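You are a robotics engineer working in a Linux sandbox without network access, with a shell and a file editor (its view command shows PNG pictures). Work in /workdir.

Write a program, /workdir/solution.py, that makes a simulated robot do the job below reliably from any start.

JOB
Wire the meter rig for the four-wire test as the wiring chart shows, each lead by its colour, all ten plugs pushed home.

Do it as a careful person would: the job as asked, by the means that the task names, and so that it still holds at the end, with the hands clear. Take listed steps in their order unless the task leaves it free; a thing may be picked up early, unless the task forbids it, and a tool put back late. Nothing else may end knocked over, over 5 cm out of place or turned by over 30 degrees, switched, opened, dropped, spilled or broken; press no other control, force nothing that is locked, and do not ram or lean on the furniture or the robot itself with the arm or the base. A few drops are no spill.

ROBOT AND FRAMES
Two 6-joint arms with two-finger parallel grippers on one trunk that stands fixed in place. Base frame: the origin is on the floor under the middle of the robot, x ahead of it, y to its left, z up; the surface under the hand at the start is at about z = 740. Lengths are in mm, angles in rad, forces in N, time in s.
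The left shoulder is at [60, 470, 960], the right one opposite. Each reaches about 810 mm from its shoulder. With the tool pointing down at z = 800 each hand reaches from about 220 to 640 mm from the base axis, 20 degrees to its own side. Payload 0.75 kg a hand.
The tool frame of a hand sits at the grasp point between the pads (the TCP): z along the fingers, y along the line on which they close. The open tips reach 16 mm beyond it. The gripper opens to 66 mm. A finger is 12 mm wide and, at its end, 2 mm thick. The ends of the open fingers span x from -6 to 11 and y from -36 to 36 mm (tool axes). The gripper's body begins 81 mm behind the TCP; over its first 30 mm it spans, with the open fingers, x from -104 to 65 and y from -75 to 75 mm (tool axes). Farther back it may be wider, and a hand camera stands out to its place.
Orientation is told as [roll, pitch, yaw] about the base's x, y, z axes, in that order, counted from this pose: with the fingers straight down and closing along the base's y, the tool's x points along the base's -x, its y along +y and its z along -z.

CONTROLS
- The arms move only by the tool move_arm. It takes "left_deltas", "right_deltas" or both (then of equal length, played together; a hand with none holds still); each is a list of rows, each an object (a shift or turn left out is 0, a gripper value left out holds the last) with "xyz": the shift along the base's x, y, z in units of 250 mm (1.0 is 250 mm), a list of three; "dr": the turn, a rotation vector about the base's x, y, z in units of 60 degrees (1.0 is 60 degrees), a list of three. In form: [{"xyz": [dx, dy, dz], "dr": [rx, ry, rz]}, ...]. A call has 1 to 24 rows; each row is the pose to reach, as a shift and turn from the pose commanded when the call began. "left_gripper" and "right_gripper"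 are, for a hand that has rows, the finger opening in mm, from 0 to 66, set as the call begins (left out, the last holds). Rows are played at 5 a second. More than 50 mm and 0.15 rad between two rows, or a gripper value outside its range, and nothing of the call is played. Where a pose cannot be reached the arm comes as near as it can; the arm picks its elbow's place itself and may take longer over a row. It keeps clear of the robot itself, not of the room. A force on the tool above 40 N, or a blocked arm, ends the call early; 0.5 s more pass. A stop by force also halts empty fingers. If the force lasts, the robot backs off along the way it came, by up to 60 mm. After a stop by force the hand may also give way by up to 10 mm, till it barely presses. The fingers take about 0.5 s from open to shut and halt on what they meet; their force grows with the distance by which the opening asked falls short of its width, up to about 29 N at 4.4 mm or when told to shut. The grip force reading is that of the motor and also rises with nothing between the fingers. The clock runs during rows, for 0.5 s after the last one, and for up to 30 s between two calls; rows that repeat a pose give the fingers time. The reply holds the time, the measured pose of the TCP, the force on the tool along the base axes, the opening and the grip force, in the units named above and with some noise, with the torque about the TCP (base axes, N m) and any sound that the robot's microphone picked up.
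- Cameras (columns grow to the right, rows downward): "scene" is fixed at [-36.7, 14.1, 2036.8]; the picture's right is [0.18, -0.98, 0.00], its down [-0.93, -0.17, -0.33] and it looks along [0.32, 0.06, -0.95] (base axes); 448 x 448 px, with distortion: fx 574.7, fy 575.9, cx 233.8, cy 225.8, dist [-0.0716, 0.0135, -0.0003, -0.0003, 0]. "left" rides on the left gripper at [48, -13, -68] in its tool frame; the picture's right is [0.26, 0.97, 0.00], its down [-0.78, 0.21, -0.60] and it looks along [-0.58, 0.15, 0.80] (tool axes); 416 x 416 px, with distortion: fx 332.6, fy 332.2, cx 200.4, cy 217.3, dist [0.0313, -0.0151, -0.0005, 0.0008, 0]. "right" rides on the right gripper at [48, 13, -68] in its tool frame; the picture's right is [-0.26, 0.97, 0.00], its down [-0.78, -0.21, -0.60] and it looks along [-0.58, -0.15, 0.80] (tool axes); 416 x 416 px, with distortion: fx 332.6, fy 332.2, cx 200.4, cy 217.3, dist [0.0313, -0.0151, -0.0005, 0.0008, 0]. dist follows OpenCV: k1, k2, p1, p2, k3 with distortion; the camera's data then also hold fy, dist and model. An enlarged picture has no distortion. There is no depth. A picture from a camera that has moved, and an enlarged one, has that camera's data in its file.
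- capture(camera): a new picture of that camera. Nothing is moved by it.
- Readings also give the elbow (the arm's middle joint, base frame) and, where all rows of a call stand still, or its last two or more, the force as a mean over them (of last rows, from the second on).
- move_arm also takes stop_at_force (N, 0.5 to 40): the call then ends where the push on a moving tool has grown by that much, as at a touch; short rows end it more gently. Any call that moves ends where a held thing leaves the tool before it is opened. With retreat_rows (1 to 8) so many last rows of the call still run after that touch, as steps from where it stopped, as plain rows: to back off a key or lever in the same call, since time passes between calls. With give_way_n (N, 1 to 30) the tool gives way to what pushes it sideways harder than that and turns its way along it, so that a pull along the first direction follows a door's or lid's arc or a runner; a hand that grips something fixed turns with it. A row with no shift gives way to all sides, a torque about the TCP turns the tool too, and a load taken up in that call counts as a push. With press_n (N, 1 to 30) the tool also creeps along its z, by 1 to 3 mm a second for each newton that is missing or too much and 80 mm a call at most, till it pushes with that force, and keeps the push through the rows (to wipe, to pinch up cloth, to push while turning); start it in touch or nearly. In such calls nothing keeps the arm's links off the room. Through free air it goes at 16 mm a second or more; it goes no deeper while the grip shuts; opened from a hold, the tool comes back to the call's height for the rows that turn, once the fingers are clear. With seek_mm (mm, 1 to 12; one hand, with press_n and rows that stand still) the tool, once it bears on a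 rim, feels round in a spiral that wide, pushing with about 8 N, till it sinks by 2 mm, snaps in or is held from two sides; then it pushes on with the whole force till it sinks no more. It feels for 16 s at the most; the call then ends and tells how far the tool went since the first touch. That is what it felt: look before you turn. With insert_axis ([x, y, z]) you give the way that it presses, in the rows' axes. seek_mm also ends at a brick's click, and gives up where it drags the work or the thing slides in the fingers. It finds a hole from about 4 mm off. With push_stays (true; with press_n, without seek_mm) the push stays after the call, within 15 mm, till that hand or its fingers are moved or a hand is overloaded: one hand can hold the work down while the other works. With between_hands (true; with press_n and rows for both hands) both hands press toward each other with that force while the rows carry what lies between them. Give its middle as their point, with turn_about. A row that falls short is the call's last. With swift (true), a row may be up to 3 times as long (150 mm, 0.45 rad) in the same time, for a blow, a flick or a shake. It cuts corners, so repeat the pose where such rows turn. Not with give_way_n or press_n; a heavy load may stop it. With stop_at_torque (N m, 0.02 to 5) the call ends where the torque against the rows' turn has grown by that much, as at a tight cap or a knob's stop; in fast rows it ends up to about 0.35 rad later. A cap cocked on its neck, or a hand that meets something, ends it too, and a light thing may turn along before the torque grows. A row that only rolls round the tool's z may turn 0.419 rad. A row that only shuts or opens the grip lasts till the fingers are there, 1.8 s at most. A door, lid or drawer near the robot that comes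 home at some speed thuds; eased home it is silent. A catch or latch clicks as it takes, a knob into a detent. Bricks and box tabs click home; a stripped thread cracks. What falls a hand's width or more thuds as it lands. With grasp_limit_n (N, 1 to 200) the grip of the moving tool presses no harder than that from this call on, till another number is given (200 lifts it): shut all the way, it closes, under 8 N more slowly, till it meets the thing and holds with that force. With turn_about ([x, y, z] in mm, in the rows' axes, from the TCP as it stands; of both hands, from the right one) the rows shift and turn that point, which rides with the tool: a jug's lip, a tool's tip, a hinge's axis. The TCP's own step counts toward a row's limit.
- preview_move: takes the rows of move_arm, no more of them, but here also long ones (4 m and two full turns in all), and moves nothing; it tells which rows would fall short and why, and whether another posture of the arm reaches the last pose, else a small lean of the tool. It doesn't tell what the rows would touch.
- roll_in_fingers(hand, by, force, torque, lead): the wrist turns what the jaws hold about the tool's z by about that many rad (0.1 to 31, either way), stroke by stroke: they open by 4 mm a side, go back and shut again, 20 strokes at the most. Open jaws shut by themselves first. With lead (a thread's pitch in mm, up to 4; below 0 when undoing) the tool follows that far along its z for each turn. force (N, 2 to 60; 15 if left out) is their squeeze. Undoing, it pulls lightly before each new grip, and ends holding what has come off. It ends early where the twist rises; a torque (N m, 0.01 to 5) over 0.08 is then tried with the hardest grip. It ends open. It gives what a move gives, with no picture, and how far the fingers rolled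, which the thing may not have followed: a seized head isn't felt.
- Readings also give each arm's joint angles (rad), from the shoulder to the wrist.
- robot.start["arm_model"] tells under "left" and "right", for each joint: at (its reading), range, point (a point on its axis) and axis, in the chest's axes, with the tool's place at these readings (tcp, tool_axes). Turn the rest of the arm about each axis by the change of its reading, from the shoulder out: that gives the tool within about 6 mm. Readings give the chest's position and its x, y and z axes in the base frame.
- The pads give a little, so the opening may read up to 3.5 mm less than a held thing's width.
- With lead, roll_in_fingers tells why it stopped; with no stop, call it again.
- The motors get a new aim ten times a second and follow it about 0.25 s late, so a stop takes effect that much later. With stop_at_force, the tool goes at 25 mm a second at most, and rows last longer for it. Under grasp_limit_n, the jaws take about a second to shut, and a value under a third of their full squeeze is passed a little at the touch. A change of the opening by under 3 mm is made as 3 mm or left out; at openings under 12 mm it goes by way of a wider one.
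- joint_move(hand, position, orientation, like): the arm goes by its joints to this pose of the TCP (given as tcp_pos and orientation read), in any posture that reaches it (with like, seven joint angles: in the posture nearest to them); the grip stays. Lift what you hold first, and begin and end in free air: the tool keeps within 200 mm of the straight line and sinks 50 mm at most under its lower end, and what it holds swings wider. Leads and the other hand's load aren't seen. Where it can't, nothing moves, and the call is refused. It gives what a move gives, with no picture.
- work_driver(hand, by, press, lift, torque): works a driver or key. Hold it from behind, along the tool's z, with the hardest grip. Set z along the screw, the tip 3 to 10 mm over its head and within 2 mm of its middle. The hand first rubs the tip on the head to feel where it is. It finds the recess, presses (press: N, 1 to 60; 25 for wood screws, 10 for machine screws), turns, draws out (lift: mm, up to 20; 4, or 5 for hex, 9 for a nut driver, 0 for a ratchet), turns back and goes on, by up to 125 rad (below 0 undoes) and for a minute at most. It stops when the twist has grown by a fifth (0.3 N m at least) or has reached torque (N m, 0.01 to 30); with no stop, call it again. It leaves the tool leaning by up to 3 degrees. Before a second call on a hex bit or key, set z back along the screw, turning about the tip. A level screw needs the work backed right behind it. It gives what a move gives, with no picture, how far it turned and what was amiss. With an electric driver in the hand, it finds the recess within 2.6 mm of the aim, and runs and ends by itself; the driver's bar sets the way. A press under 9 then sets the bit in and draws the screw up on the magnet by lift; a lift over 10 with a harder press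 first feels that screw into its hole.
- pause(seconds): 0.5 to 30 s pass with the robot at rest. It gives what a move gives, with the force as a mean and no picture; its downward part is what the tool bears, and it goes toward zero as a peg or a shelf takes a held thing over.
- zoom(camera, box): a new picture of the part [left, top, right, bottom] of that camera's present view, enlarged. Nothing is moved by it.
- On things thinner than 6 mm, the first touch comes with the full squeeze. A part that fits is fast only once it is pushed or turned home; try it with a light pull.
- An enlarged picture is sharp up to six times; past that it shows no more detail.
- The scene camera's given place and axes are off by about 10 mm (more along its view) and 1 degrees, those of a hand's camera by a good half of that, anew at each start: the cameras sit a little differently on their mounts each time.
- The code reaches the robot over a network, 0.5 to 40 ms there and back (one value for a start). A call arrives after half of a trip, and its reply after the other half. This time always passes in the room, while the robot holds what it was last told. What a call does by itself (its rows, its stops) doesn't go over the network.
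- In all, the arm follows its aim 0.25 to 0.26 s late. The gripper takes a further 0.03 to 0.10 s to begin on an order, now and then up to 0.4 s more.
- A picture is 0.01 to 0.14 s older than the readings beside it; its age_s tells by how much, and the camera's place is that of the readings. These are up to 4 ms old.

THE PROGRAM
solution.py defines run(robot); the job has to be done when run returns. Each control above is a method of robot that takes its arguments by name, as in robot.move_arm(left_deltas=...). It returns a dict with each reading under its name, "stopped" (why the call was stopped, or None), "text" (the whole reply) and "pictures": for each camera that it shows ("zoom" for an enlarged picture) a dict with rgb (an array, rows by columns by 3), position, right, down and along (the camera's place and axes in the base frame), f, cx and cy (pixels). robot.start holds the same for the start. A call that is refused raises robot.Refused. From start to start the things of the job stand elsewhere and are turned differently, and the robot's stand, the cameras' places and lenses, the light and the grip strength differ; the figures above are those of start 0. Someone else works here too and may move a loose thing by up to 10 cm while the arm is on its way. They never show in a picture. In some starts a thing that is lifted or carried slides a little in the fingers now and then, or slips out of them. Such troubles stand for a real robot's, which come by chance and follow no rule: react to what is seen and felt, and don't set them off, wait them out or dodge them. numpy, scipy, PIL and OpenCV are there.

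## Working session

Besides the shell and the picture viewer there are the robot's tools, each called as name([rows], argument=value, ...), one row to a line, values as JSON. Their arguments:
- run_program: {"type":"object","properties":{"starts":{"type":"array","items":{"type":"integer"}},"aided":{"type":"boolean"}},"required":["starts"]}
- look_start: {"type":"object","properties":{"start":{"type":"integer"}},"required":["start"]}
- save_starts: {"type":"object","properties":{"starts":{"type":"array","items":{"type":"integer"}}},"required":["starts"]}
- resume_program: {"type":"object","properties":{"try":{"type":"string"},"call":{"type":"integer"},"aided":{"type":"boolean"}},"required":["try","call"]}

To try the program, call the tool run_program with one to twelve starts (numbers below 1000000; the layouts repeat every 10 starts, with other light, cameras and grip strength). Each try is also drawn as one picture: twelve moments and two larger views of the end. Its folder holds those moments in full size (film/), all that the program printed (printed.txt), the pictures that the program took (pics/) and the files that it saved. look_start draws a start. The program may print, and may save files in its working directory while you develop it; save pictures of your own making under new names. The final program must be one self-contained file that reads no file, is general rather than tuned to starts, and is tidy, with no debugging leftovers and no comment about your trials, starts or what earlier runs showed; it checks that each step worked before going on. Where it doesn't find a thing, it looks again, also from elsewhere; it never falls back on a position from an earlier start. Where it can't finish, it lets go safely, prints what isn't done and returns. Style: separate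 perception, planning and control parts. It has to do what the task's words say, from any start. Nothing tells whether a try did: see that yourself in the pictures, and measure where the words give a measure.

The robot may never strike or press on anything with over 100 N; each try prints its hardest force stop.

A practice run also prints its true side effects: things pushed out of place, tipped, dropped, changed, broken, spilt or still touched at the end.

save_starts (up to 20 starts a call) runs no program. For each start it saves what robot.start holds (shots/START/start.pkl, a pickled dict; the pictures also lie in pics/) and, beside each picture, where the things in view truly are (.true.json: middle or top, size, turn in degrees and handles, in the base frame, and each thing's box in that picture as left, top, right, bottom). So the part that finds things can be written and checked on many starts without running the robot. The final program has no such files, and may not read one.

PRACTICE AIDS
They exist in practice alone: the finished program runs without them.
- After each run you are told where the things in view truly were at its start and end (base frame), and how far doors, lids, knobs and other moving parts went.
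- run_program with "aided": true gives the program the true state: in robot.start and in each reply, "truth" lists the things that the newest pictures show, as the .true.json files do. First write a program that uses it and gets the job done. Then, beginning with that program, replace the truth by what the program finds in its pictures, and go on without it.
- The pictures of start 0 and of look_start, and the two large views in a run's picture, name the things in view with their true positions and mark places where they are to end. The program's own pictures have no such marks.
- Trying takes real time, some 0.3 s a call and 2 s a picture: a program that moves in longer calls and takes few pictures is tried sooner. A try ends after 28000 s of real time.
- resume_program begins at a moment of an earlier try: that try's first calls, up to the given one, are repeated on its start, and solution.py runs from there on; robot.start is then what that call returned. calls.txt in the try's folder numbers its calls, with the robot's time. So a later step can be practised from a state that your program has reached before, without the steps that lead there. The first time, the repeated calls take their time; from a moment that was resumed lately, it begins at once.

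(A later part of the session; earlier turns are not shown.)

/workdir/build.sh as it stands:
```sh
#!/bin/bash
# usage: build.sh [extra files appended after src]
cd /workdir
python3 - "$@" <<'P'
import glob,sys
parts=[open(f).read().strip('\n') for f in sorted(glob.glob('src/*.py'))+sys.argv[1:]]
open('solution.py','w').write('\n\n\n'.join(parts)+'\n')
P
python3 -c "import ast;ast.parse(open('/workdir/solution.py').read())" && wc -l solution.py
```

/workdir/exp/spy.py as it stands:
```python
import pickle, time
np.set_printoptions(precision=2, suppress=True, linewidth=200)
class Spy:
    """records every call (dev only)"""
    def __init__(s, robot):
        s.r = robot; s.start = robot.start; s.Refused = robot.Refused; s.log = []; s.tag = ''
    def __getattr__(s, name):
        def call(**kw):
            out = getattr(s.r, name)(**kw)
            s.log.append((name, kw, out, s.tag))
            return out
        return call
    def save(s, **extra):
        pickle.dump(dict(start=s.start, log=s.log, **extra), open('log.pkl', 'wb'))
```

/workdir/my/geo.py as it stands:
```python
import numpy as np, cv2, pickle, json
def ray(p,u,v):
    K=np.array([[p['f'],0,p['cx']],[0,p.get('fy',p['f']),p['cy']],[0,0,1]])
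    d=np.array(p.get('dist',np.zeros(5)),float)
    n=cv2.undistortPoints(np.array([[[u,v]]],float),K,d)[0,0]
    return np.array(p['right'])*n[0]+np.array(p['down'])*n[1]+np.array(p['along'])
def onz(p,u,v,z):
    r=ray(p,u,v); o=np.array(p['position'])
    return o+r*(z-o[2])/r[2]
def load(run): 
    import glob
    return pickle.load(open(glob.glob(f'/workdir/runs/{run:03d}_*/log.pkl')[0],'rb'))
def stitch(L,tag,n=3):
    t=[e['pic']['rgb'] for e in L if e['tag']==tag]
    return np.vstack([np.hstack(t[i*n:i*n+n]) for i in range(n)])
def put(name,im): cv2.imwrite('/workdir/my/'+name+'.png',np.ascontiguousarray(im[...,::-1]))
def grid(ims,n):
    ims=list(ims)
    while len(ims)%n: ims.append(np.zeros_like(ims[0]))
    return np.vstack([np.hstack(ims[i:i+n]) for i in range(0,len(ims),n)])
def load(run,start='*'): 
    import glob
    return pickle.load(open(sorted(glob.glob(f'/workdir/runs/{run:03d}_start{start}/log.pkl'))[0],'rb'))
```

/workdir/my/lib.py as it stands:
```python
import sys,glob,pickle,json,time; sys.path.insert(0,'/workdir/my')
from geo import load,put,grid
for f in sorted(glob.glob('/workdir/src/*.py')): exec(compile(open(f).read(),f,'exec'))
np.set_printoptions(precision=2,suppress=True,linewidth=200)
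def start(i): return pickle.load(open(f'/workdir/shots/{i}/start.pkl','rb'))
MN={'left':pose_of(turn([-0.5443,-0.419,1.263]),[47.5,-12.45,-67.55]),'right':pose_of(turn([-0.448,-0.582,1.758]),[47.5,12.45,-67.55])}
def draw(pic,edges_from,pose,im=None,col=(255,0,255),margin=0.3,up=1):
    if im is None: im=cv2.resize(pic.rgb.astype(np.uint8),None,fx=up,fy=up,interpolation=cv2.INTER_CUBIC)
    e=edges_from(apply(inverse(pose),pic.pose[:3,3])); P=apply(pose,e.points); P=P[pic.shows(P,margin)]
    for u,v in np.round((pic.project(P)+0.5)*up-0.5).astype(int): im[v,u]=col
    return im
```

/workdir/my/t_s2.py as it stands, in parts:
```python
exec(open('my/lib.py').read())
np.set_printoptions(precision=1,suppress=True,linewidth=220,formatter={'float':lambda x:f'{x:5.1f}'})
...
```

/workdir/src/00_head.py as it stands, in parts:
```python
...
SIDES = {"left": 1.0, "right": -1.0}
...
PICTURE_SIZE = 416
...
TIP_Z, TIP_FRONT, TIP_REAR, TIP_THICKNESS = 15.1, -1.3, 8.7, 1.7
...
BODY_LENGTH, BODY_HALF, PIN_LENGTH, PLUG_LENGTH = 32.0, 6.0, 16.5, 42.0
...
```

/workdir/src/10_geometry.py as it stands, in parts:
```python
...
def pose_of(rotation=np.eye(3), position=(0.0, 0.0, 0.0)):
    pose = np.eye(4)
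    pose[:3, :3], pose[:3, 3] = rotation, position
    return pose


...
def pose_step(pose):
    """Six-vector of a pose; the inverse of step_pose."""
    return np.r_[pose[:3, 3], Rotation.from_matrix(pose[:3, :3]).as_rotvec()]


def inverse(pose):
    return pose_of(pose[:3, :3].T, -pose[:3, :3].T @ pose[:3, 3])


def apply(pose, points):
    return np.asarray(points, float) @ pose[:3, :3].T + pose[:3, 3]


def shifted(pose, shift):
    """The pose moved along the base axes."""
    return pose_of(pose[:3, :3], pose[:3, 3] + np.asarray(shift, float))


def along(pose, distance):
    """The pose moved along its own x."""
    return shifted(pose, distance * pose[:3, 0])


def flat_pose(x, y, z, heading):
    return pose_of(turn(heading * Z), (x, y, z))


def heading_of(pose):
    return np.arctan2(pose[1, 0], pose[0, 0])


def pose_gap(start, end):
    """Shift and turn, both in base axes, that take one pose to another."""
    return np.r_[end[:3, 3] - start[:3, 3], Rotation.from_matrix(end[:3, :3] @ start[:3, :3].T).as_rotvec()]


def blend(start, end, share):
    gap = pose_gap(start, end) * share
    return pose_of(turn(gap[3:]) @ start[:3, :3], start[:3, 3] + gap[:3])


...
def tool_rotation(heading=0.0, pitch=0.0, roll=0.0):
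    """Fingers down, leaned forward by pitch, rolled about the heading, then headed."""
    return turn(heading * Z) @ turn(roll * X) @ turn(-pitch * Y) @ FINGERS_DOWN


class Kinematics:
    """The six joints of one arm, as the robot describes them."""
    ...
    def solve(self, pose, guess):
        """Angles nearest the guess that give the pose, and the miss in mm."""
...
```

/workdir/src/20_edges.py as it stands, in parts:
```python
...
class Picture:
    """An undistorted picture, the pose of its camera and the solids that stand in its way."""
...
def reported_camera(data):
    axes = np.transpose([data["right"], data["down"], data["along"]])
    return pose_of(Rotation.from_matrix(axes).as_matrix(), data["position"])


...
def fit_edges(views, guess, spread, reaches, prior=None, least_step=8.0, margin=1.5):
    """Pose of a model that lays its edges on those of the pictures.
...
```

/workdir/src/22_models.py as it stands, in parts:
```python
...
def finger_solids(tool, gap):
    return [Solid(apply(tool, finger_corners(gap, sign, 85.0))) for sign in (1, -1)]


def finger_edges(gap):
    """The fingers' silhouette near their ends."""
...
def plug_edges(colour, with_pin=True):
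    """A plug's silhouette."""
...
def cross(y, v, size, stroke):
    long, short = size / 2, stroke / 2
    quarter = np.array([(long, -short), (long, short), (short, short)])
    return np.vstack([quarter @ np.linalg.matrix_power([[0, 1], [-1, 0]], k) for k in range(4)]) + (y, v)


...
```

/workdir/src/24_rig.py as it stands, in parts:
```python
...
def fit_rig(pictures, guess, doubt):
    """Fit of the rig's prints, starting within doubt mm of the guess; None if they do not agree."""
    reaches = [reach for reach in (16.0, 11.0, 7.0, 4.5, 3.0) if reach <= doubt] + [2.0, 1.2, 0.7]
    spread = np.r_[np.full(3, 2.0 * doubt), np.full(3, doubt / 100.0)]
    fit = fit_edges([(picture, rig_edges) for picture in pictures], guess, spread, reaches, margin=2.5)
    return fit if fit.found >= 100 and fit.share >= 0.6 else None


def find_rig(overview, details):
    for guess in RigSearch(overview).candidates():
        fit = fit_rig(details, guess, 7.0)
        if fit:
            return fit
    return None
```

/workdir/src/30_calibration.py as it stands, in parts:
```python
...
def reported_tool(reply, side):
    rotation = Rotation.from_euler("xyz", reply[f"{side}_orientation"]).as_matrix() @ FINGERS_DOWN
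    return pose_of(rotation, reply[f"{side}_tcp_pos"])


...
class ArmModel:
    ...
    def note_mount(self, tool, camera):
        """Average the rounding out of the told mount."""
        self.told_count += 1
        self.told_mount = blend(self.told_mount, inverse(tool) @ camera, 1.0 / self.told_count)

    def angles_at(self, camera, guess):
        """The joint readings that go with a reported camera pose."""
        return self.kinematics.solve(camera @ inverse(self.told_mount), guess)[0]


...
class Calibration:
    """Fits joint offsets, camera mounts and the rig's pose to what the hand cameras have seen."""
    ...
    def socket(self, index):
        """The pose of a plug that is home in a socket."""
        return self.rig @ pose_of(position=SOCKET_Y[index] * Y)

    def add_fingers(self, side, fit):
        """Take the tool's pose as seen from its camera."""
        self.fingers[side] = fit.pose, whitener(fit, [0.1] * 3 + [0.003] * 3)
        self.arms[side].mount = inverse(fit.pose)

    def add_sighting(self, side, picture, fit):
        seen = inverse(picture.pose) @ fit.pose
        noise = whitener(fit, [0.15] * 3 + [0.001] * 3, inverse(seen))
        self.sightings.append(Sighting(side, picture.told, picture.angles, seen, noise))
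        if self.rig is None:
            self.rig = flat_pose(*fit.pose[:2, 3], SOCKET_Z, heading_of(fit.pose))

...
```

```bash
cd /workdir
cat > src/50_hand.py <<'E'
# ======================================================================
# Control: one hand
# ======================================================================


class Trouble(Exception):
    """A step did not work."""


class Hand:
    """Moves one hand to true poses, leading each joint by the lag of its friction."""

    ROW_TURN, ROWS = 0.10, 24
    LAG = np.array([0.001, 0.0125, 0.005, 0.002, 0.002, 0.002])

    def __init__(self, robot, side, model):
        self.robot, self.side, self.model = robot, side, model
        self.read(robot.start)
        self.aim = self.angles.copy()

    def read(self, reply):
        self.reported = reported_tool(reply, self.side)
        rounded = np.array(reply[f"{self.side}_joint angles"])[Kinematics.MOVING]
        self.angles = self.model.kinematics.solve(self.reported, rounded)[0]
        self.gap = reply[f"{self.side}_finger_gap"]
        self.force = np.array(reply[f"{self.side}_ft_force"])

    @property
    def pose(self):
        return self.model.tool(self.angles)

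    def look(self, box=(0, 0, PICTURE_SIZE, PICTURE_SIZE)):
        """A picture of that part of the hand camera's view."""
        data = self.robot.zoom(camera=self.side, box=[int(edge) for edge in box])["pictures"]["zoom"]
        told = reported_camera(data)
        angles = self.model.angles_at(told, self.angles)
        tool = self.model.tool(angles)
        picture = Picture(data, tool @ self.model.mount, finger_solids(tool, self.gap))
        picture.told, picture.angles, picture.tool = told, angles, tool
        return picture

    def look_closely(self):
        """The whole view in four enlarged parts."""
        half = PICTURE_SIZE // 2
        return [self.look((left, top, left + half, top + half)) for left in (0, half) for top in (0, half)]

    def look_at(self, points):
        """An enlarged picture of these points."""
        lens = self.robot.start["pictures"][self.side]
        local = apply(inverse(self.pose @ self.model.mount), points)
        pixels = local[:, :2] / np.maximum(local[:, 2:], 1.0) * lens["f"] + (lens["cx"], lens["cy"])
        pixels = np.clip(pixels, 0, PICTURE_SIZE)
        size = np.clip(np.ptp(pixels, axis=0).max(), PICTURE_SIZE // 5, PICTURE_SIZE).round()
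        corner = np.clip((pixels.min(0) + pixels.max(0) - size) / 2, 0, PICTURE_SIZE - size).round()
        return self.look(np.r_[corner, corner + size])

    def send(self, steps, gap=None, **options):
        """Play rows of shift and turn; returns why the call was stopped, if it was."""
        options[f"{self.side}_deltas"] = [{"xyz": (step[:3] / 250.0).tolist(), "dr": (step[3:] * 3 / np.pi).tolist()}
                                          for step in steps]
        if gap is not None:
            options[f"{self.side}_gripper"] = float(gap)
        self.reply = self.robot.move_arm(**options)
        self.read(self.reply)
        if self.reply["stopped"]:
            self.aim = self.angles.copy()
        return self.reply["stopped"]

    def path(self, poses, pace):
        """Joint angles along straight lines through the poses, slowing down toward the last."""
        path, start = [self.angles], self.pose
        for end in poses:
            gap = pose_gap(start, end)
            count = int(np.ceil(max(np.linalg.norm(gap[:3]) / pace, np.linalg.norm(gap[3:]) / self.ROW_TURN, 1e-6)))
            shares = np.arange(1, count + 1) / count
            if end is poses[-1] and count > 1:
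                shares = np.r_[shares[:-1], 1.0 - 0.3 / count, 1.0]
            for share in shares:
                angles, miss = self.model.solve(blend(start, end, share), path[-1])
                if miss > 1.0:
                    raise Trouble(f"the {self.side} arm cannot reach {end[:3, 3].round()}")
                path.append(angles)
            start = end
        return np.array(path)

    def move(self, *poses, pace=30.0, hold=0, gap=None):
        """Go through the poses in free air."""
        path = self.path(poses, pace)
        slack, aims = np.clip(self.aim - self.angles, -self.LAG, self.LAG), []
        for before, angles in zip(path, path[1:]):
            slack = np.clip(slack + 10.0 * (angles - before), -self.LAG, self.LAG)
            aims.append(angles + slack)
        aims += aims[-1:] * hold
        for first in range(0, len(aims), self.ROWS):
            chunk = aims[first:first + self.ROWS]
            stopped = self.send([pose_gap(self.model.tool(self.aim), self.model.tool(aim)) for aim in chunk], gap)
            if stopped:
                raise Trouble(f"the {self.side} arm was stopped: {stopped}")
            self.aim = chunk[-1]
        self.aim = self.angles + slack

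    def slide(self, shift, point=(0.0, 0.0, 0.0), pace=10.0, hold=0, gap=None):
        """Shift a point of the tool frame in free air. Rows that do not turn are played more exactly."""
        tool, jacobian = self.model.kinematics.jacobian(self.angles + self.model.offsets)
        to_joints = np.linalg.inv(jacobian)[:, :3]
        to_point = jacobian[:3] + np.cross(jacobian[3:].T, tool[:3, :3] @ point).T
        start, command = self.aim - self.angles, np.array(shift, float)
        for _ in range(60):
            slack = np.clip(start + to_joints @ command, -self.LAG, self.LAG)
            command += 0.7 * (shift - to_point @ (start + to_joints @ command - slack))
        count = int(np.linalg.norm(shift) / pace) + 1
        shares = np.r_[np.arange(1, count + 1) / count, np.ones(hold)]
        stopped = self.send([np.r_[command - (1.0 - share) * np.asarray(shift), np.zeros(3)] for share in shares], gap)
        if stopped:
            raise Trouble(f"the {self.side} arm was stopped: {stopped}")
        self.aim = self.angles + slack

    def press(self, shift, rows=1):
        """Shift the command while the hand is in touch with something; returns why it was stopped, if it was."""
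        aim = self.model.solve(shifted(self.model.tool(self.aim), shift), self.aim)[0]
        stopped = self.send([np.r_[shift, np.zeros(3)] * (row + 1) / rows for row in range(rows)])
        if not stopped:
            self.aim = aim
        return stopped

    def grip(self, gap, rows=3):
        self.send([np.zeros(6)] * rows, gap)

    def bring(self, point, place, within, tries=3):
        """Slide a point of the tool frame to a place; returns what is left of the way."""
        for attempt in range(tries + 1):
            way = place - apply(self.pose, point)
            if np.linalg.norm(way) < within or attempt == tries:
                return way
            self.slide(way, point)
E
cat > exp/cal.py <<'E'
def in_camera(p):
    return Picture(dict(rgb=p.rgb, f=p.f, cx=p.centre[0], cy=p.centre[1]), np.eye(4))

def calibrate(robot, cal, hands):
    for side, sg in SIDES.items():
        h = hands[side]
        h.move(pose_of(tool_rotation(0.3 * sg, 0.6), (400, 330 * sg, 980)), gap=66, hold=1)
        f = fit_edges([(in_camera(h.look()), finger_edges(h.gap))], inverse(h.model.mount), [8, 8, 8, .012, .012, .012], [14, 10, 6, 4, 2, 1])
        f = fit_edges([(in_camera(p), finger_edges(h.gap)) for p in h.look_closely()], f.pose, [8, 8, 8, .012, .012, .012], [2, 1, .6, .4, .4], prior=inverse(h.model.mount))
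        print(side, 'fingers', f.found, f.share, inverse(f.pose)[:3, 3] - h.model.told_mount[:3, 3])
        cal.add_fingers(side, f)
    for side, sg in SIDES.items():
        h = hands[side]
        h.move(pose_of(tool_rotation(-0.15 * sg, 0.25), (350, 30 + 130 * sg, 920)), hold=2)
        tiles = h.look_closely()
        fit = find_rig(h.look(), tiles)
        cal.add_sighting(side, tiles[0], fit); cal.solve()
        V = [(-90, 150, 90, 0, 15, 0), (-50, 190, 55, -20, 25, 0), (-40, 110, 110, 20, 5, 0), (-130, 60, 60, -25, 20, 0), (-45, 30, 55, 0, 25, 20),
             (-45, -60, 55, 0, 30, 35), (-140, -20, 70, 10, 30, 5), (-45, 100, 50, 0, 20, 30), (-65, 180, 50, 0, 20, 0)]
        for (x, y, z, yaw, pitch, roll) in V:
            y = y * sg - cal.rig[1, 3] * 0.7
            T = cal.rig @ pose_of(tool_rotation(np.radians(yaw * sg), np.radians(pitch), -sg * np.radians(roll)), (x, y, z))
            q, miss = h.model.solve(T, h.angles)
            if miss > 0.1 or q[2] < 0.7: print('skip', q, miss); continue
            h.move(T, hold=2)
            tiles = h.look_closely(); h.model.note_mount(h.reported, tiles[0].told)
            fit = fit_rig(tiles, cal.rig, 7.0)
            if not fit or fit.share < 0.8: print('nofit'); continue
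            cal.add_sighting(side, tiles[0], fit)
            left = cal.solve()
        h.move(pose_of(tool_rotation(0, 0.1), (330, 330 * sg, 980)))
    print(left); print('rig', pose_step(cal.rig) * [1, 1, 1, 57.3, 57.3, 57.3])
    for side in SIDES: print(np.degrees(cal.arms[side].offsets), cal.arms[side].mount[:3, 3] - cal.arms[side].told_mount[:3, 3])

PLUG_BOX = np.array([(x, y, z) for x in (-50, 22) for y in (-11, 11) for z in (-8, 8)], float)
TIP = np.array([PIN_LENGTH, 0, 0])
def grasp_in_plug(pitch, at=-19.0, clear=2.0):
    R = tool_rotation(0, pitch)
    tip = np.array([at, 0, -BODY_HALF + clear + 5.0 * abs(np.sin(pitch))])
    return pose_of(R, tip - R @ [3.7, 0, TIP_Z])

def pick(cal, h, colour, plug, pitch):
    G = grasp_in_plug(pitch)
    h.move(plug @ shifted(G, (-25, 0, 35)), gap=30, hold=1)
    p = h.look_at(apply(plug, PLUG_BOX * 1.3))
    f = fit_edges([(p, plug_edges(colour))], plug, [8, 8, 1.5, .05, .05, .15], [7, 4, 2, 1, .6, .4])
    print('plug', f.found, round(f.share, 2), pose_step(inverse(plug) @ f.pose) * [1, 1, 1, 57, 57, 57], 'height', f.pose[2, 3] - cal.mat_z)
    plug = flat_pose(*f.pose[:3, 3], heading_of(f.pose)); T = plug @ G
    h.move(shifted(T, (0, 0, 18)))
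    pt = np.array([3.7, 0, TIP_Z])
    for up in (10, 4, 0):
        h.slide(apply(T, pt) + up * Z - apply(h.pose, pt), pt)
        print(' down', up, apply(inverse(plug), apply(h.pose, pt)) - apply(G, pt) - up * Z, h.force)
    h.grip(0, 4); held = inverse(h.pose) @ plug
    print('gap', h.gap, apply(inverse(plug), apply(h.pose, pt)) - apply(G, pt))
    h.slide(45 * Z, hold=1)
    return held

def in_hand(h, colour, held):
    p = h.look_at(apply(h.pose @ held, PLUG_BOX))
    held = held.copy(); held[1, 3] = 0
    a = np.arctan2(held[2, 0], -held[0, 0]); held[:3, :3] = tool_rotation(0, a).T
    f = fit_edges([(p, plug_edges(colour))], p.tool @ held, [3, .4, 3, .04, .15, .02], [4, 2, 1, .6, .4], margin=0.8)
    new = inverse(p.tool) @ f.pose
    C = np.linalg.inv(f.information + np.diag(1 / np.square([3, .4, 3, .04, .15, .02]))); Jt = np.c_[np.eye(3), np.cross(np.eye(3), TIP).T]
    print('in hand', f.found, round(f.share, 2), pose_step(inverse(held) @ new) * [1, 1, 1, 57, 57, 57], 'tip', apply(inverse(held) @ new, TIP) - TIP, 'sd', np.sqrt(np.diag(Jt @ C @ Jt.T)))
    return new
E
cat > exp/e9.py <<'E'
def run(robot):
    robot = Spy(robot)
    cal = Calibration(robot.start)
    hands = {s: Hand(robot, s, cal.arms[s]) for s in SIDES}
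    try:
        calibrate(robot, cal, hands)
        h, o = hands['left'], hands['right']
        o.move(pose_of(tool_rotation(1.35, 0.7), (430, -30, 800)), hold=1)
        plug = along(flat_pose(428, 198, cal.mat_z + 6, np.radians(-21)), 13.5)
        robot.tag = 'pick'
        held = pick(cal, h, 'black', plug, np.radians(18))
        held = in_hand(h, 'black', held)
        S = cal.socket(0)
        h.move(shifted(along(S, -45), (0, 0, 15)) @ inverse(held), along(S, -40) @ inverse(held), hold=1)
        def state(txt):
            P = inverse(S) @ h.pose @ held
            print(txt, 'tip', apply(P, TIP), 'rot', np.degrees(pose_step(P)[3:]), 'f', h.force, 'slack', (h.aim - h.angles) * 1e3)
        for off in [(0, 0), (1.2, 0), (0, 1.2), (0, -1.2), (-2, 0), (0, 2), (3, 0)]:
            robot.tag = f'ins{off}'
            print('--- offset', off)
            held = in_hand(h, 'black', held); pt = apply(held, TIP)
            for x in (-14, -9, -5, -2):
                h.slide(apply(S, (x, *off)) - apply(h.pose, pt), pt); state(f' {x}')
            o.look_at(apply(S, PLUG_BOX * 1.3 - [10, 0, 0]))
            x0 = -2
            for k in range(10):
                st = h.press(3 * S[:3, 0]); state(f' push {st}'); x0 += 3
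                if st or x0 - apply(inverse(S) @ h.pose @ held, TIP)[0] > 13: break
            o.look_at(apply(S, PLUG_BOX * 1.3 - [10, 0, 0]))
            print([(t['centre'], t['yaw'], t['tilt']) for t in robot.log[-1][2]['truth'] if t['name'] == 'black plug'])
            for k in range(14):
                st = h.press(-4 * S[:3, 0])
                if off == (0, 0): state(f' pull {st}')
                if apply(inverse(S) @ h.pose @ held, TIP)[0] < -4: break
            h.move(along(S, -40) @ inverse(held), hold=1)
    finally:
        robot.save(cal=(cal.rig, {s: (a.offsets, a.mount, a.told_mount) for s, a in cal.arms.items()}))
E
./build.sh exp/spy.py exp/cal.py exp/e9.py
```

```text
930 solution.py
```

run_program(starts=[0], aided=true)

```text
start 0: the program ran to its end; ended at 172 s after 264 calls; force stops 4, the hardest at 40 N; side effects: fw black a is still touched; picture: runs/011_start0/film.png
truly, at the start (base frame, mm): black patch lead middle [307.0, 218.0, 744.0]; black plug middle [428.0, 198.0, 746.0], turned -111.0 degrees; black plug middle [406.0, 139.0, 746.0], turned -116.0 degrees; red patch lead middle [290.0, -97.0, 743.0]; red plug middle [404.0, -46.0, 746.0], turned -79.0 degrees; red plug middle [415.0, -107.0, 746.0], turned -84.0 degrees; yellow patch lead middle [353.0, -165.0, 742.0]; yellow plug middle [478.0, -171.0, 746.0], turned -108.0 degrees; yellow plug middle [459.0, -232.0, 746.0], turned -108.0 degrees; green patch lead middle [310.0, 281.0, 742.0]; green plug middle [416.0, 347.0, 746.0], turned -72.0 degrees; green plug middle [435.0, 286.0, 746.0], turned -77.0 degrees; blue patch lead middle [309.0, 12.0, 742.0]; blue plug middle [409.0, 88.0, 746.0], turned -67.0 degrees; blue plug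 middle [433.0, 29.0, 746.0], turned -67.0 degrees
truly, at the end (base frame, mm): black patch lead middle [326.0, 247.0, 752.0]; black plug middle [460.0, 267.0, 770.0], turned -90.0 degrees; black plug middle [408.0, 138.0, 747.0], turned -125.0 degrees; red patch lead middle [290.0, -97.0, 743.0]; red plug middle [404.0, -46.0, 746.0], turned -79.0 degrees; yellow patch lead middle [353.0, -165.0, 742.0]; green patch lead middle [309.0, 282.0, 743.0]; green plug middle [416.0, 347.0, 746.0], turned -72.0 degrees; green plug middle [434.0, 287.0, 747.0], turned -77.0 degrees; blue patch lead middle [309.0, 12.0, 742.0]; blue plug middle [409.0, 88.0, 746.0], turned -67.0 degrees; blue plug middle [433.0, 29.0, 746.0], turned -67.0 degrees; wiring chart middle [750.0, -16.0, 873.0], turned -96.0 degrees
, 747.0], -124.0, 90)]
--- offset (0, 2)
in hand 163 0.85 [-0.08  0.29  1.02  0.14 -2.92  0.24] tip [-0.11  0.36  1.87] sd [0.05 0.07 0.32]
 -14 tip [-14.54   0.74   1.58] rot [-0.85 -2.98 -0.42] f [-14.5   5.9   2.5] slack [-1.  12.5 -5.  -2.   2.  -2. ]
 -9 tip [-8.62 -0.46  1.89] rot [-0.97 -2.97 -0.45] f [-15.6   6.    2.4] slack [-1.   12.5  -5.   -2.    2.   -1.06]
 -5 tip [-5.31 -0.07  1.9 ] rot [-0.98 -2.97 -0.46] f [-16.6   6.3   3.2] slack [-1.   12.5  -5.   -2.    2.   -1.99]
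 -2 tip [-2.1  -0.47  1.67] rot [-0.98 -2.85 -0.48] f [-17.    7.2   4.6] slack [-1.  12.5 -5.  -2.   2.  -2. ]
 push None tip [-2.   -0.38  1.48] rot [-0.49 -2.25 -0.12] f [-22.1   8.6   5.9] slack [ -3.45  12.88  -8.91  -2.02  -5.66 -13.03]
 push None tip [-1.8  -0.34  1.28] rot [-0.01 -1.58  0.34] f [-26.9  10.    7.5] slack [ -5.52  12.23 -11.11  -3.2  -14.77 -25.43]
 push None tip [-1.69 -0.41  1.4 ] rot [ 0.17 -0.96  0.13] f [-32.8  12.1  11.4] slack [ -7.59  13.33 -15.59  -3.61 -22.81 -24.93]
 push stopped in row 1 (left hand): the force on the tool passed its limit at 40 N (the readings are from after the stop); the commanded pose is now the measured one tip [-1.59 -1.04  2.14] rot [ 0.3  -0.45 -0.  ] f [16.  -6.1  2.1] slack [0. 0. 0. 0. 0. 0.]
[([483.0, 265.0, 776.0], -90.0, 91), ([407.0, 137.0, 747.0], -124.0, 90)]
--- offset (3, 0)
in hand 161 0.82 [-0.01  0.21  0.37  0.35 -1.1   0.04] tip [-0.02  0.22  0.69] sd [0.05 0.09 0.47]
 -14 tip [-13.85   1.67   2.51] rot [-0.41 -2.21  0.09] f [-14.7   5.7   3.2] slack [-1.  12.5 -5.  -2.   2.  -2. ]
 -9 tip [-9.44  3.43  0.27] rot [-0.42 -2.09  0.08] f [-15.    6.2   3.6] slack [-1.  12.5 -5.  -2.   2.  -2. ]
 -5 tip [-5.13  1.78  0.02] rot [-0.44 -2.21 -0.11] f [-16.4   5.6   3.1] slack [-1.   12.5  -5.   -2.    2.   -1.32]
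 -2 tip [-5.02  1.97 -0.2 ] rot [-0.01 -1.48  0.25] f [-21.8   7.4   7. ] slack [-1.  12.5 -5.  -2.   2.  -2. ]
 push None tip [-5.01  1.91 -0.17] rot [ 0.11 -0.91  0.07] f [-27.5   9.    9.9] slack [ -2.94  14.68 -11.95  -2.96  -3.45  -1.15]
 push None tip [-5.01  2.14  0.15] rot [ 0.4  -0.01 -0.15] f [-34.6  12.5  11.5] slack [ -4.64  12.6  -10.72  -3.04 -19.27  -1.67]
 push stopped in row 1 (left hand): the force on the tool passed its limit at 40 N (the readings are from after the stop); the commanded pose is now the measured one tip [-5.11  1.98  0.43] rot [ 0.52  0.38 -0.33] f [ 9.4 -3.6  2.7] slack [0. 0. 0. 0. 0. 0.]
[([479.0, 269.0, 775.0], -90.0, 89), ([407.0, 137.0, 747.0], -124.0, 90)]
```

```bash
cd /workdir && cat runs/011_start0/printed.txt | cut -c1-170 | head -120
```

```text
left fingers 247 1.0 [-5.34 -1.   10.13]
right fingers 289 1.0 [ 2.15  2.83 -2.53]
[3.63 1.54 2.05 4.8  4.36 2.42 4.39 3.93 2.93 2.95 0.85 2.3  2.89 3.66 3.23 1.92 2.25 2.26 1.56 2.25]
rig [510.76  56.69 776.17   0.15  -0.25   0.62]
[-0.82 -0.47  0.19  1.2   2.22  2.83] [-5.51 -0.46 10.37]
[ 0.19  0.07 -0.25  0.85  0.09 -4.54] [ 2.54  2.38 -2.15]
plug 162 0.76 [-3.91  2.24 -3.15  1.2  -3.18  0.62] height 2.847090002864661
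 down 10 [-0.02 -0.24  0.56] [-7.4  4.7  5.8]
 down 4 [ 2.28 -0.78  1.53] [ 1.3 -1.7  4.8]
 down 0 [0.2  0.63 1.04] [ 2.3 -2.2  6.6]
gap 11.2 [ 0.82  5.02 -0.05]
in hand 107 0.82 [-0.32 -0.12  1.67  0.72 -1.   -0.93] tip [-0.33 -0.4   1.96] sd [0.22 0.14 0.16]
--- offset (0, 0)
in hand 124 0.93 [ 0.34 -0.01 -0.32  1.99 -1.05 -1.11] tip [ 0.33 -0.33 -0.02] sd [0.23 0.1  0.16]
 -14 tip [-14.05  -1.88   1.29] rot [ 2.19 -1.81 -0.06] f [-9.4  5.2  2.7] slack [-1.  12.5 -5.   2.   2.  -2. ]
 -9 tip [-8.79  0.24 -0.72] rot [ 2.21 -1.67 -0.11] f [-8.8  5.7  2.6] slack [-1.  12.5 -5.   2.   2.  -2. ]
 -5 tip [-5.3   0.19 -0.48] rot [ 2.19 -1.77 -0.12] f [-8.4  6.2  2.8] slack [-1.  12.5 -5.   2.   2.  -2. ]
 -2 tip [-1.93 -0.35  0.32] rot [ 2.16 -1.63 -0.14] f [-9.8  5.8  2.1] slack [-1.  12.5 -5.   2.   2.  -2. ]
 push None tip [ 1.46 -0.56  0.76] rot [ 2.09 -1.73 -0.05] f [-8.9  6.3  2.9] slack [-1.17 12.9  -4.61  3.11  2.95 -4.87]
 push None tip [ 3.68 -0.64  0.08] rot [ 2.08 -1.6  -0.06] f [-10.5   5.8   2.2] slack [-1.59 12.38 -5.93  0.55  3.24 -3.26]
 push None tip [ 5.31 -0.59 -0.2 ] rot [ 2.12 -1.47 -0.05] f [-11.2   5.5   4.4] slack [-2.97 13.9  -9.33  0.08  2.63 -4.4 ]
 push None tip [ 6.04 -0.85 -0.68] rot [ 2.23 -1.3   0.03] f [-14.3   6.8   6.7] slack [ -6.64  15.77 -14.06   1.98   0.72 -10.85]
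 push None tip [ 7.76 -0.93 -0.69] rot [ 2.22 -0.93  0.12] f [-18.1   7.4   7.2] slack [ -6.94  16.91 -13.54  -7.32  -5.65  -4.48]
 push None tip [11.6  -0.89 -0.88] rot [ 2.2  -1.15  0.06] f [-17.2   7.6   7.6] slack [ -6.36  15.75 -14.04  -2.19  -0.73  -7.77]
 push None tip [11.8  -0.88 -1.26] rot [ 2.42 -0.62  0.17] f [-21.5  10.8  10.3] slack [ -9.39  17.68 -15.65  -7.55 -11.24  -6.69]
 push None tip [12.29 -0.92 -2.3 ] rot [ 2.54 -0.33  0.3 ] f [-25.3  11.   13.2] slack [-12.45  18.57 -20.21  -7.47 -13.92 -12.02]
 push None tip [12.53 -0.95 -2.81] rot [2.7  0.08 0.33] f [-29.   12.2  15.9] slack [-15.24  20.81 -24.06 -10.59 -20.18 -12.08]
 push stopped in row 1 (left hand): the force on the tool passed its limit at 40 N (the readings are from after the stop); the commanded pose is now the measured one tip 
[([496.0, 264.0, 773.0], -88.0, 94), ([407.0, 138.0, 747.0], -119.0, 90)]
 pull None tip [12.57 -1.02 -3.16] rot [ 2.48 -0.03  0.44] f [12.8 -7.2 -1.6] slack [ 4.31 -3.83  5.45  3.38  8.89 -3.53]
 pull None tip [12.53 -1.08 -2.86] rot [ 2.31 -0.44  0.29] f [17.6 -9.5 -3.4] slack [ 8.99 -8.7  13.4   4.85 14.55  1.84]
 pull None tip [ 6.14 -1.05 -3.53] rot [ 2.46 -0.23  0.28] f [10.2 -5.1 -3.4] slack [ 6.07 -6.69  7.74  6.66 13.12 -2.15]
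 pull None tip [-2.49  0.7  -8.78] rot [2.85 0.72 0.37] f [ 9.4 -5.6 -6.2] slack [  5.06 -12.86   1.84   0.52   7.68   0.51]
 pull None tip [ -7.19   1.67 -10.33] rot [3.12 0.92 0.56] f [10.8 -7.1 -7.6] slack [  4.58 -16.36   2.36   4.51   4.15  -5.8 ]
--- offset (1.2, 0)
in hand 103 0.7 [-1.3   0.75  0.89  0.87  1.02  1.33] tip [-1.3   1.14  0.6 ] sd [0.26 0.11 0.21]
 -14 tip [-16.65   1.43   0.13] rot [-1.02  0.3   2.62] f [-8.   4.3  3.9] slack [-1.  12.5 -5.   2.  -2.  -2. ]
 -9 tip [-9.03  0.59 -0.46] rot [-1.34 -0.01  2.51] f [-9.2  5.6  2.9] slack [-1.  12.5 -5.   2.   2.  -2. ]
 -5 tip [-5.41  0.99  0.3 ] rot [-1.38  0.02  2.38] f [-9.6  6.   2.8] slack [-1.  12.5 -5.   2.   2.  -2. ]
 -2 tip [-1.36  1.81 -0.1 ] rot [-1.51 -0.02  2.45] f [-9.3  4.9  2.3] slack [-1.  12.5 -5.   2.   2.  -2. ]
 push None tip [1.48 0.84 0.05] rot [-1.54  0.06  2.32] f [-9.1  4.3  2.7] slack [-2.28 12.13 -3.1  -1.85 -0.01  2.32]
 push None tip [ 1.78  0.25 -1.29] rot [-1.43  0.35  2.24] f [-11.9   5.    2.2] slack [-5.99 12.45 -7.95 -2.97 -1.01  1.04]
 push None tip [ 4.2   0.48 -2.88] rot [-1.38  0.53  2.25] f [-11.7   4.7   1.5] slack [-5.7   9.36 -8.19 -4.74 -0.63  2.43]
 push None tip [ 5.5   0.53 -3.19] rot [-1.27  0.76  2.39] f [-14.    5.5   4.1] slack [ -7.88  10.69 -10.51  -4.64  -4.75  -1.82]
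 push None tip [ 6.55  0.48 -3.36] rot [-1.16  1.11  2.59] f [-19.8   8.4   7.2] slack [-10.2   12.25 -11.75  -7.15 -11.89  -4.72]
 push None tip [ 7.14  0.35 -3.99] rot [-1.05  1.4   2.62] f [-22.3   9.7   8.5] slack [-12.84  14.05 -16.17  -8.24 -14.93  -6.68]
 push None tip [ 7.44  0.13 -5.73] rot [-1.04  1.69  2.84] f [-24.1   9.9   9.3] slack [-15.9   13.85 -21.92  -8.62 -14.27 -13.84]
 push None tip [ 8.1   0.17 -7.61] rot [-0.87  2.1   2.83] f [-26.9  10.9  10.1] slack [-17.8   12.29 -24.79 -10.64 -17.45 -13.58]
[([492.0, 264.0, 770.0], -88.0, 100), ([408.0, 138.0, 747.0], -124.0, 90)]
--- offset (0, 1.2)
in hand 136 0.88 [ -0.45   0.16   3.51   1.29 -10.    -0.21] tip [-0.7   0.07  6.39] sd [0.15 0.07 0.16]
 -14 tip [-15.21   0.47   1.3 ] rot [  0.05 -10.59  -1.34] f [-8.1  3.4  3.9] slack [-1.   12.5  -5.   -2.   -2.   -0.99]
 -9 tip [-9.03 -1.1   0.71] rot [ -0.17 -10.84  -1.45] f [-8.2  5.4  4.3] slack [-1.  12.5 -5.   2.   2.  -2. ]
 -5 tip [-5.39  0.28  1.42] rot [ -0.26 -10.93  -1.47] f [-9.8  5.8  3.1] slack [-1.  12.5 -5.   2.   2.  -2. ]
 -2 tip [-1.35 -0.38  0.59] rot [ -0.35 -10.91  -1.55] f [-9.1  4.6  3.3] slack [-1.  12.5 -5.   2.   2.  -2. ]
 push None tip [1.4  0.1  0.88] rot [ -0.31 -10.9   -1.49] f [-9.   5.4  2.8] slack [-0.75 13.9  -6.4   3.22  1.3  -3.78]
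 push None tip [ 3.82 -0.67  0.7 ] rot [ -0.39 -10.76  -1.57] f [-9.5  4.6  3.7] slack [-1.62 13.73 -6.02 -3.08  0.3   2.11]
 push None tip [ 4.66 -0.5   0.08] rot [ -0.28 -10.53  -1.55] f [-13.8   7.2   5.3] slack [ -3.84  15.59 -10.92  -2.88  -1.55  -0.58]
 push None tip [ 4.69 -0.86 -1.07] rot [ -0.14 -10.19  -1.42] f [-16.6   7.4   7.2] slack [ -8.18  16.62 -15.94  -2.25  -4.88  -7.68]
 push None tip [ 5.38 -0.63 -2.77] rot [-0.03 -9.78 -1.41] f [-20.6   8.    6.6] slack [ -9.66  15.76 -19.32  -5.91  -7.8   -6.35]
 push None tip [ 6.58 -1.09 -5.28] rot [ 0.2  -9.33 -1.42] f [-20.2   9.3   5.7] slack [-12.53  10.73 -17.84  -7.25 -13.47  -7.41]
 push None tip [ 7.69 -1.13 -7.64] rot [ 0.27 -8.98 -1.37] f [-22.7   9.7   6. ] slack [-14.     7.46 -20.05  -9.61 -14.01  -8.31]
 push None tip [ 8.02 -1.08 -8.37] rot [ 0.26 -8.73 -1.49] f [-24.   10.2   3.7] slack [-15.46  10.64 -28.13 -13.04 -12.38  -5.33]
[([492.0, 265.0, 763.0], -91.0, 113), ([407.0, 137.0, 747.0], -124.0, 90)]
--- offset (0, -1.2)
in hand 112 0.64 [ -1.61   0.49   5.22   1.05 -12.3    1.02] tip [-1.99  0.75  8.76] sd [0.1  0.08 0.31]
 -14 tip [-15.18   0.88  -0.73] rot [ -1.3  -12.88   1.57] f [-8.6  3.7  4. ] slack [-1.  12.5 -5.   2.  -2.  -2. ]
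 -9 tip [-8.76 -0.22 -1.37] rot [ -1.52 -13.27   1.5 ] f [-9.8  4.7  2.3] slack [-1.  12.5 -5.   2.   2.  -2. ]
 -5 tip [-4.79 -0.82 -0.99] rot [ -1.55 -13.2    1.43] f [-10.7   5.8   3. ] slack [-1.  12.5 -5.   2.   2.  -2. ]
 -2 tip [-2.1   0.22 -1.89] rot [ -1.56 -13.2    1.43] f [-10.3   5.3   3.7] slack [-1.  12.5 -5.   2.   2.  -2. ]
 push None tip [ 1.18  0.56 -1.79] rot [ -1.58 -13.19   1.42] f [-10.8   6.1   2.8] slack [ 0.16 12.49 -4.63  1.1   1.76 -0.04]
 push None tip [ 3.78 -0.57 -1.78] rot [ -1.59 -13.19   1.42] f [-11.9   5.2   4.3] slack [-2.47 12.11 -3.97  1.41  1.41 -2.78]
 push None tip [ 4.02 -0.57 -2.28] rot [ -1.44 -12.68   1.53] f [-15.6   6.8   6.2] slack [-4.61 13.66 -6.97 -1.29 -6.24 -5.01]
 push None tip [ 4.4  -0.62 -4.11] rot [ -1.37 -12.33   1.53] f [-18.8   7.7   5.3] slack [ -6.57  13.17 -12.8   -3.45  -5.81  -5.6 ]
 push None tip [ 6.57 -0.59 -4.67] rot [ -1.27 -12.17   1.47] f [-19.7   8.9   6.2] slack [ -7.33  12.53 -13.3   -2.96  -8.18  -5.83]
 push None tip [ 7.95 -0.56 -6.87] rot [ -1.15 -11.88   1.42] f [-20.4   9.4   5.4] slack [ -8.55   9.38 -15.67  -3.37  -8.01  -6.01]
 push None tip [ 8.7  -0.84 -8.36] rot [ -1.08 -11.37   1.41] f [-22.5   9.6   4.9] slack [ -9.91   7.67 -16.73  -7.79 -13.81  -4.21]
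 push None tip [ 9.67 -0.84 -9.76] rot [ -0.98 -11.08   1.29] f [-25.4   9.7   5.2] slack [-11.43   7.22 -20.86  -8.29 -14.56  -3.59]
 push None tip [ 10.75  -1.   -11.16] rot [ -0.86 -10.8    1.24] f [-26.9  10.7   6.3] slack [-13.29   6.35 -24.13  -8.44 -15.8   -4.53]
[([494.0, 264.0, 759.0], -90.0, 124), ([407.0, 137.0, 747.0], -124.0, 90)]
--- offset (-2, 0)
in hand 157 0.84 [ -2.54   0.52   6.58   0.09 -20.2    0.78] tip [-3.57  0.74 12.31] sd [0.04 0.09 0.35]
 -14 tip [-14.66  -1.18  -0.88] rot [ -1.84 -20.03   0.09] f [-11.1   5.8   3.1] slack [-1.   12.5  -5.    1.35 -1.97 -2.  ]
 -9 tip [-8.67 -2.8   0.49] rot [ -1.98 -20.19   0.11] f [-12.6   5.7   2.2] slack [-1.   12.5  -5.    0.31  2.   -2.  ]
 -5 tip [-4.47 -2.45 -0.51] rot [ -2.05 -20.19   0.12] f [-12.5   5.7   3.3] slack [-1.   12.5  -5.   -0.43  2.   -2.  ]
 -2 tip [-2.48 -1.57  0.29] rot [ -2.07 -20.19   0.11] f [-11.5   4.8   2.6] slack [-1.   12.5  -5.   -1.01  2.   -2.  ]
 push None tip [ 0.73 -1.8   0.1 ] rot [ -2.08 -20.18   0.11] f [-12.3   4.7   2.4] slack [-1.18 11.35 -3.62 -1.21  1.81 -1.95]
 push None tip [ 3.32 -0.79 -0.1 ] rot [ -2.06 -20.19   0.22] f [-12.5   5.    3.2] slack [ 0.41 13.11 -8.07 -1.53  4.54 -1.94]
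 push None tip [ 4.84 -0.73 -0.38] rot [ -2.  -19.9   0.2] f [-16.5   7.6   3. ] slack [ -0.36  13.73 -10.38  -2.55   1.23  -2.09]
 push None tip [ 5.08 -0.67 -0.87] rot [ -1.79 -19.28   0.44] f [-20.1   8.8   7. ] slack [ -1.86  14.04 -12.73  -4.95  -7.48  -7.38]
 push None tip [ 5.3  -0.62 -1.03] rot [ -1.34 -18.73   1.03] f [-25.5   9.8  10.8] slack [ -4.79  14.89 -14.91  -4.23 -16.53 -22.75]
 push None tip [ 5.43 -0.51 -1.31] rot [ -0.96 -18.12   1.58] f [-32.4  12.4  12.4] slack [ -7.    15.51 -17.22  -5.23 -25.94 -35.44]
 push stopped in row 1 (left hand): the force on the tool passed its limit at 40 N (the readings are from after the stop); the commanded pose is now the measured one tip 
[([491.0, 265.0, 765.0], -90.0, 111), ([408.0, 138.0, 747.0], -124.0, 90)]
--- offset (0, 2)
in hand 163 0.85 [-0.08  0.29  1.02  0.14 -2.92  0.24] tip [-0.11  0.36  1.87] sd [0.05 0.07 0.32]
 -14 tip [-14.54   0.74   1.58] rot [-0.85 -2.98 -0.42] f [-14.5   5.9   2.5] slack [-1.  12.5 -5.  -2.   2.  -2. ]
 -9 tip [-8.62 -0.46  1.89] rot [-0.97 -2.97 -0.45] f [-15.6   6.    2.4] slack [-1.   12.5  -5.   -2.    2.   -1.06]
 -5 tip [-5.31 -0.07  1.9 ] rot [-0.98 -2.97 -0.46] f [-16.6   6.3   3.2] slack [-1.   12.5  -5.   -2.    2.   -1.99]
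 -2 tip [-2.1  -0.47  1.67] rot [-0.98 -2.85 -0.48] f [-17.    7.2   4.6] slack [-1.  12.5 -5.  -2.   2.  -2. ]
 push None tip [-2.   -0.38  1.48] rot [-0.49 -2.25 -0.12] f [-22.1   8.6   5.9] slack [ -3.45  12.88  -8.91  -2.02  -5.66 -13.03]
 push None tip [-1.8  -0.34  1.28] rot [-0.01 -1.58  0.34] f [-26.9  10.    7.5] slack [ -5.52  12.23 -11.11  -3.2  -14.77 -25.43]
 push None tip [-1.69 -0.41  1.4 ] rot [ 0.17 -0.96  0.13] f [-32.8  12.1  11.4] slack [ -7.59  13.33 -15.59  -3.61 -22.81 -24.93]
 push stopped in row 1 (left hand): the force on the tool passed its limit at 40 N (the readings are from after the stop); the commanded pose is now the measured one tip 
[([483.0, 265.0, 776.0], -90.0, 91), ([407.0, 137.0, 747.0], -124.0, 90)]
--- offset (3, 0)
in hand 161 0.82 [-0.01  0.21  0.37  0.35 -1.1   0.04] tip [-0.02  0.22  0.69] sd [0.05 0.09 0.47]
 -14 tip [-13.85   1.67   2.51] rot [-0.41 -2.21  0.09] f [-14.7   5.7   3.2] slack [-1.  12.5 -5.  -2.   2.  -2. ]
 -9 tip [-9.44  3.43  0.27] rot [-0.42 -2.09  0.08] f [-15.    6.2   3.6] slack [-1.  12.5 -5.  -2.   2.  -2. ]
 -5 tip [-5.13  1.78  0.02] rot [-0.44 -2.21 -0.11] f [-16.4   5.6   3.1] slack [-1.   12.5  -5.   -2.    2.   -1.32]
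 -2 tip [-5.02  1.97 -0.2 ] rot [-0.01 -1.48  0.25] f [-21.8   7.4   7. ] slack [-1.  12.5 -5.  -2.   2.  -2. ]
 push None tip [-5.01  1.91 -0.17] rot [ 0.11 -0.91  0.07] f [-27.5   9.    9.9] slack [ -2.94  14.68 -11.95  -2.96  -3.45  -1.15]
 push None tip [-5.01  2.14  0.15] rot [ 0.4  -0.01 -0.15] f [-34.6  12.5  11.5] slack [ -4.64  12.6  -10.72  -3.04 -19.27  -1.67]
 push stopped in row 1 (left hand): the force on the tool passed its limit at 40 N (the readings are from after the stop); the commanded pose is now the measured one tip 
[([479.0, 269.0, 775.0], -90.0, 89), ([407.0, 137.0, 747.0], -124.0, 90)]
```

```bash
cd /workdir && cat > my/v11.py <<'E'
exec(open('my/lib.py').read())
D=load(11,0)
ims=[(l[3],l[1]['camera'],l[2]['pictures']['zoom']['rgb']) for l in D['log'] if l[0]=='zoom' and l[3]]
out=[]
for t,c,im in ims[:20]:
    im=im[::-1,::-1].copy(); cv2.putText(im,t+c[0],(5,20),0,.7,(255,0,255),2); out.append(im)
put('a',grid(out,5))
E
python3 my/v11.py
```

```text
(no output)
```

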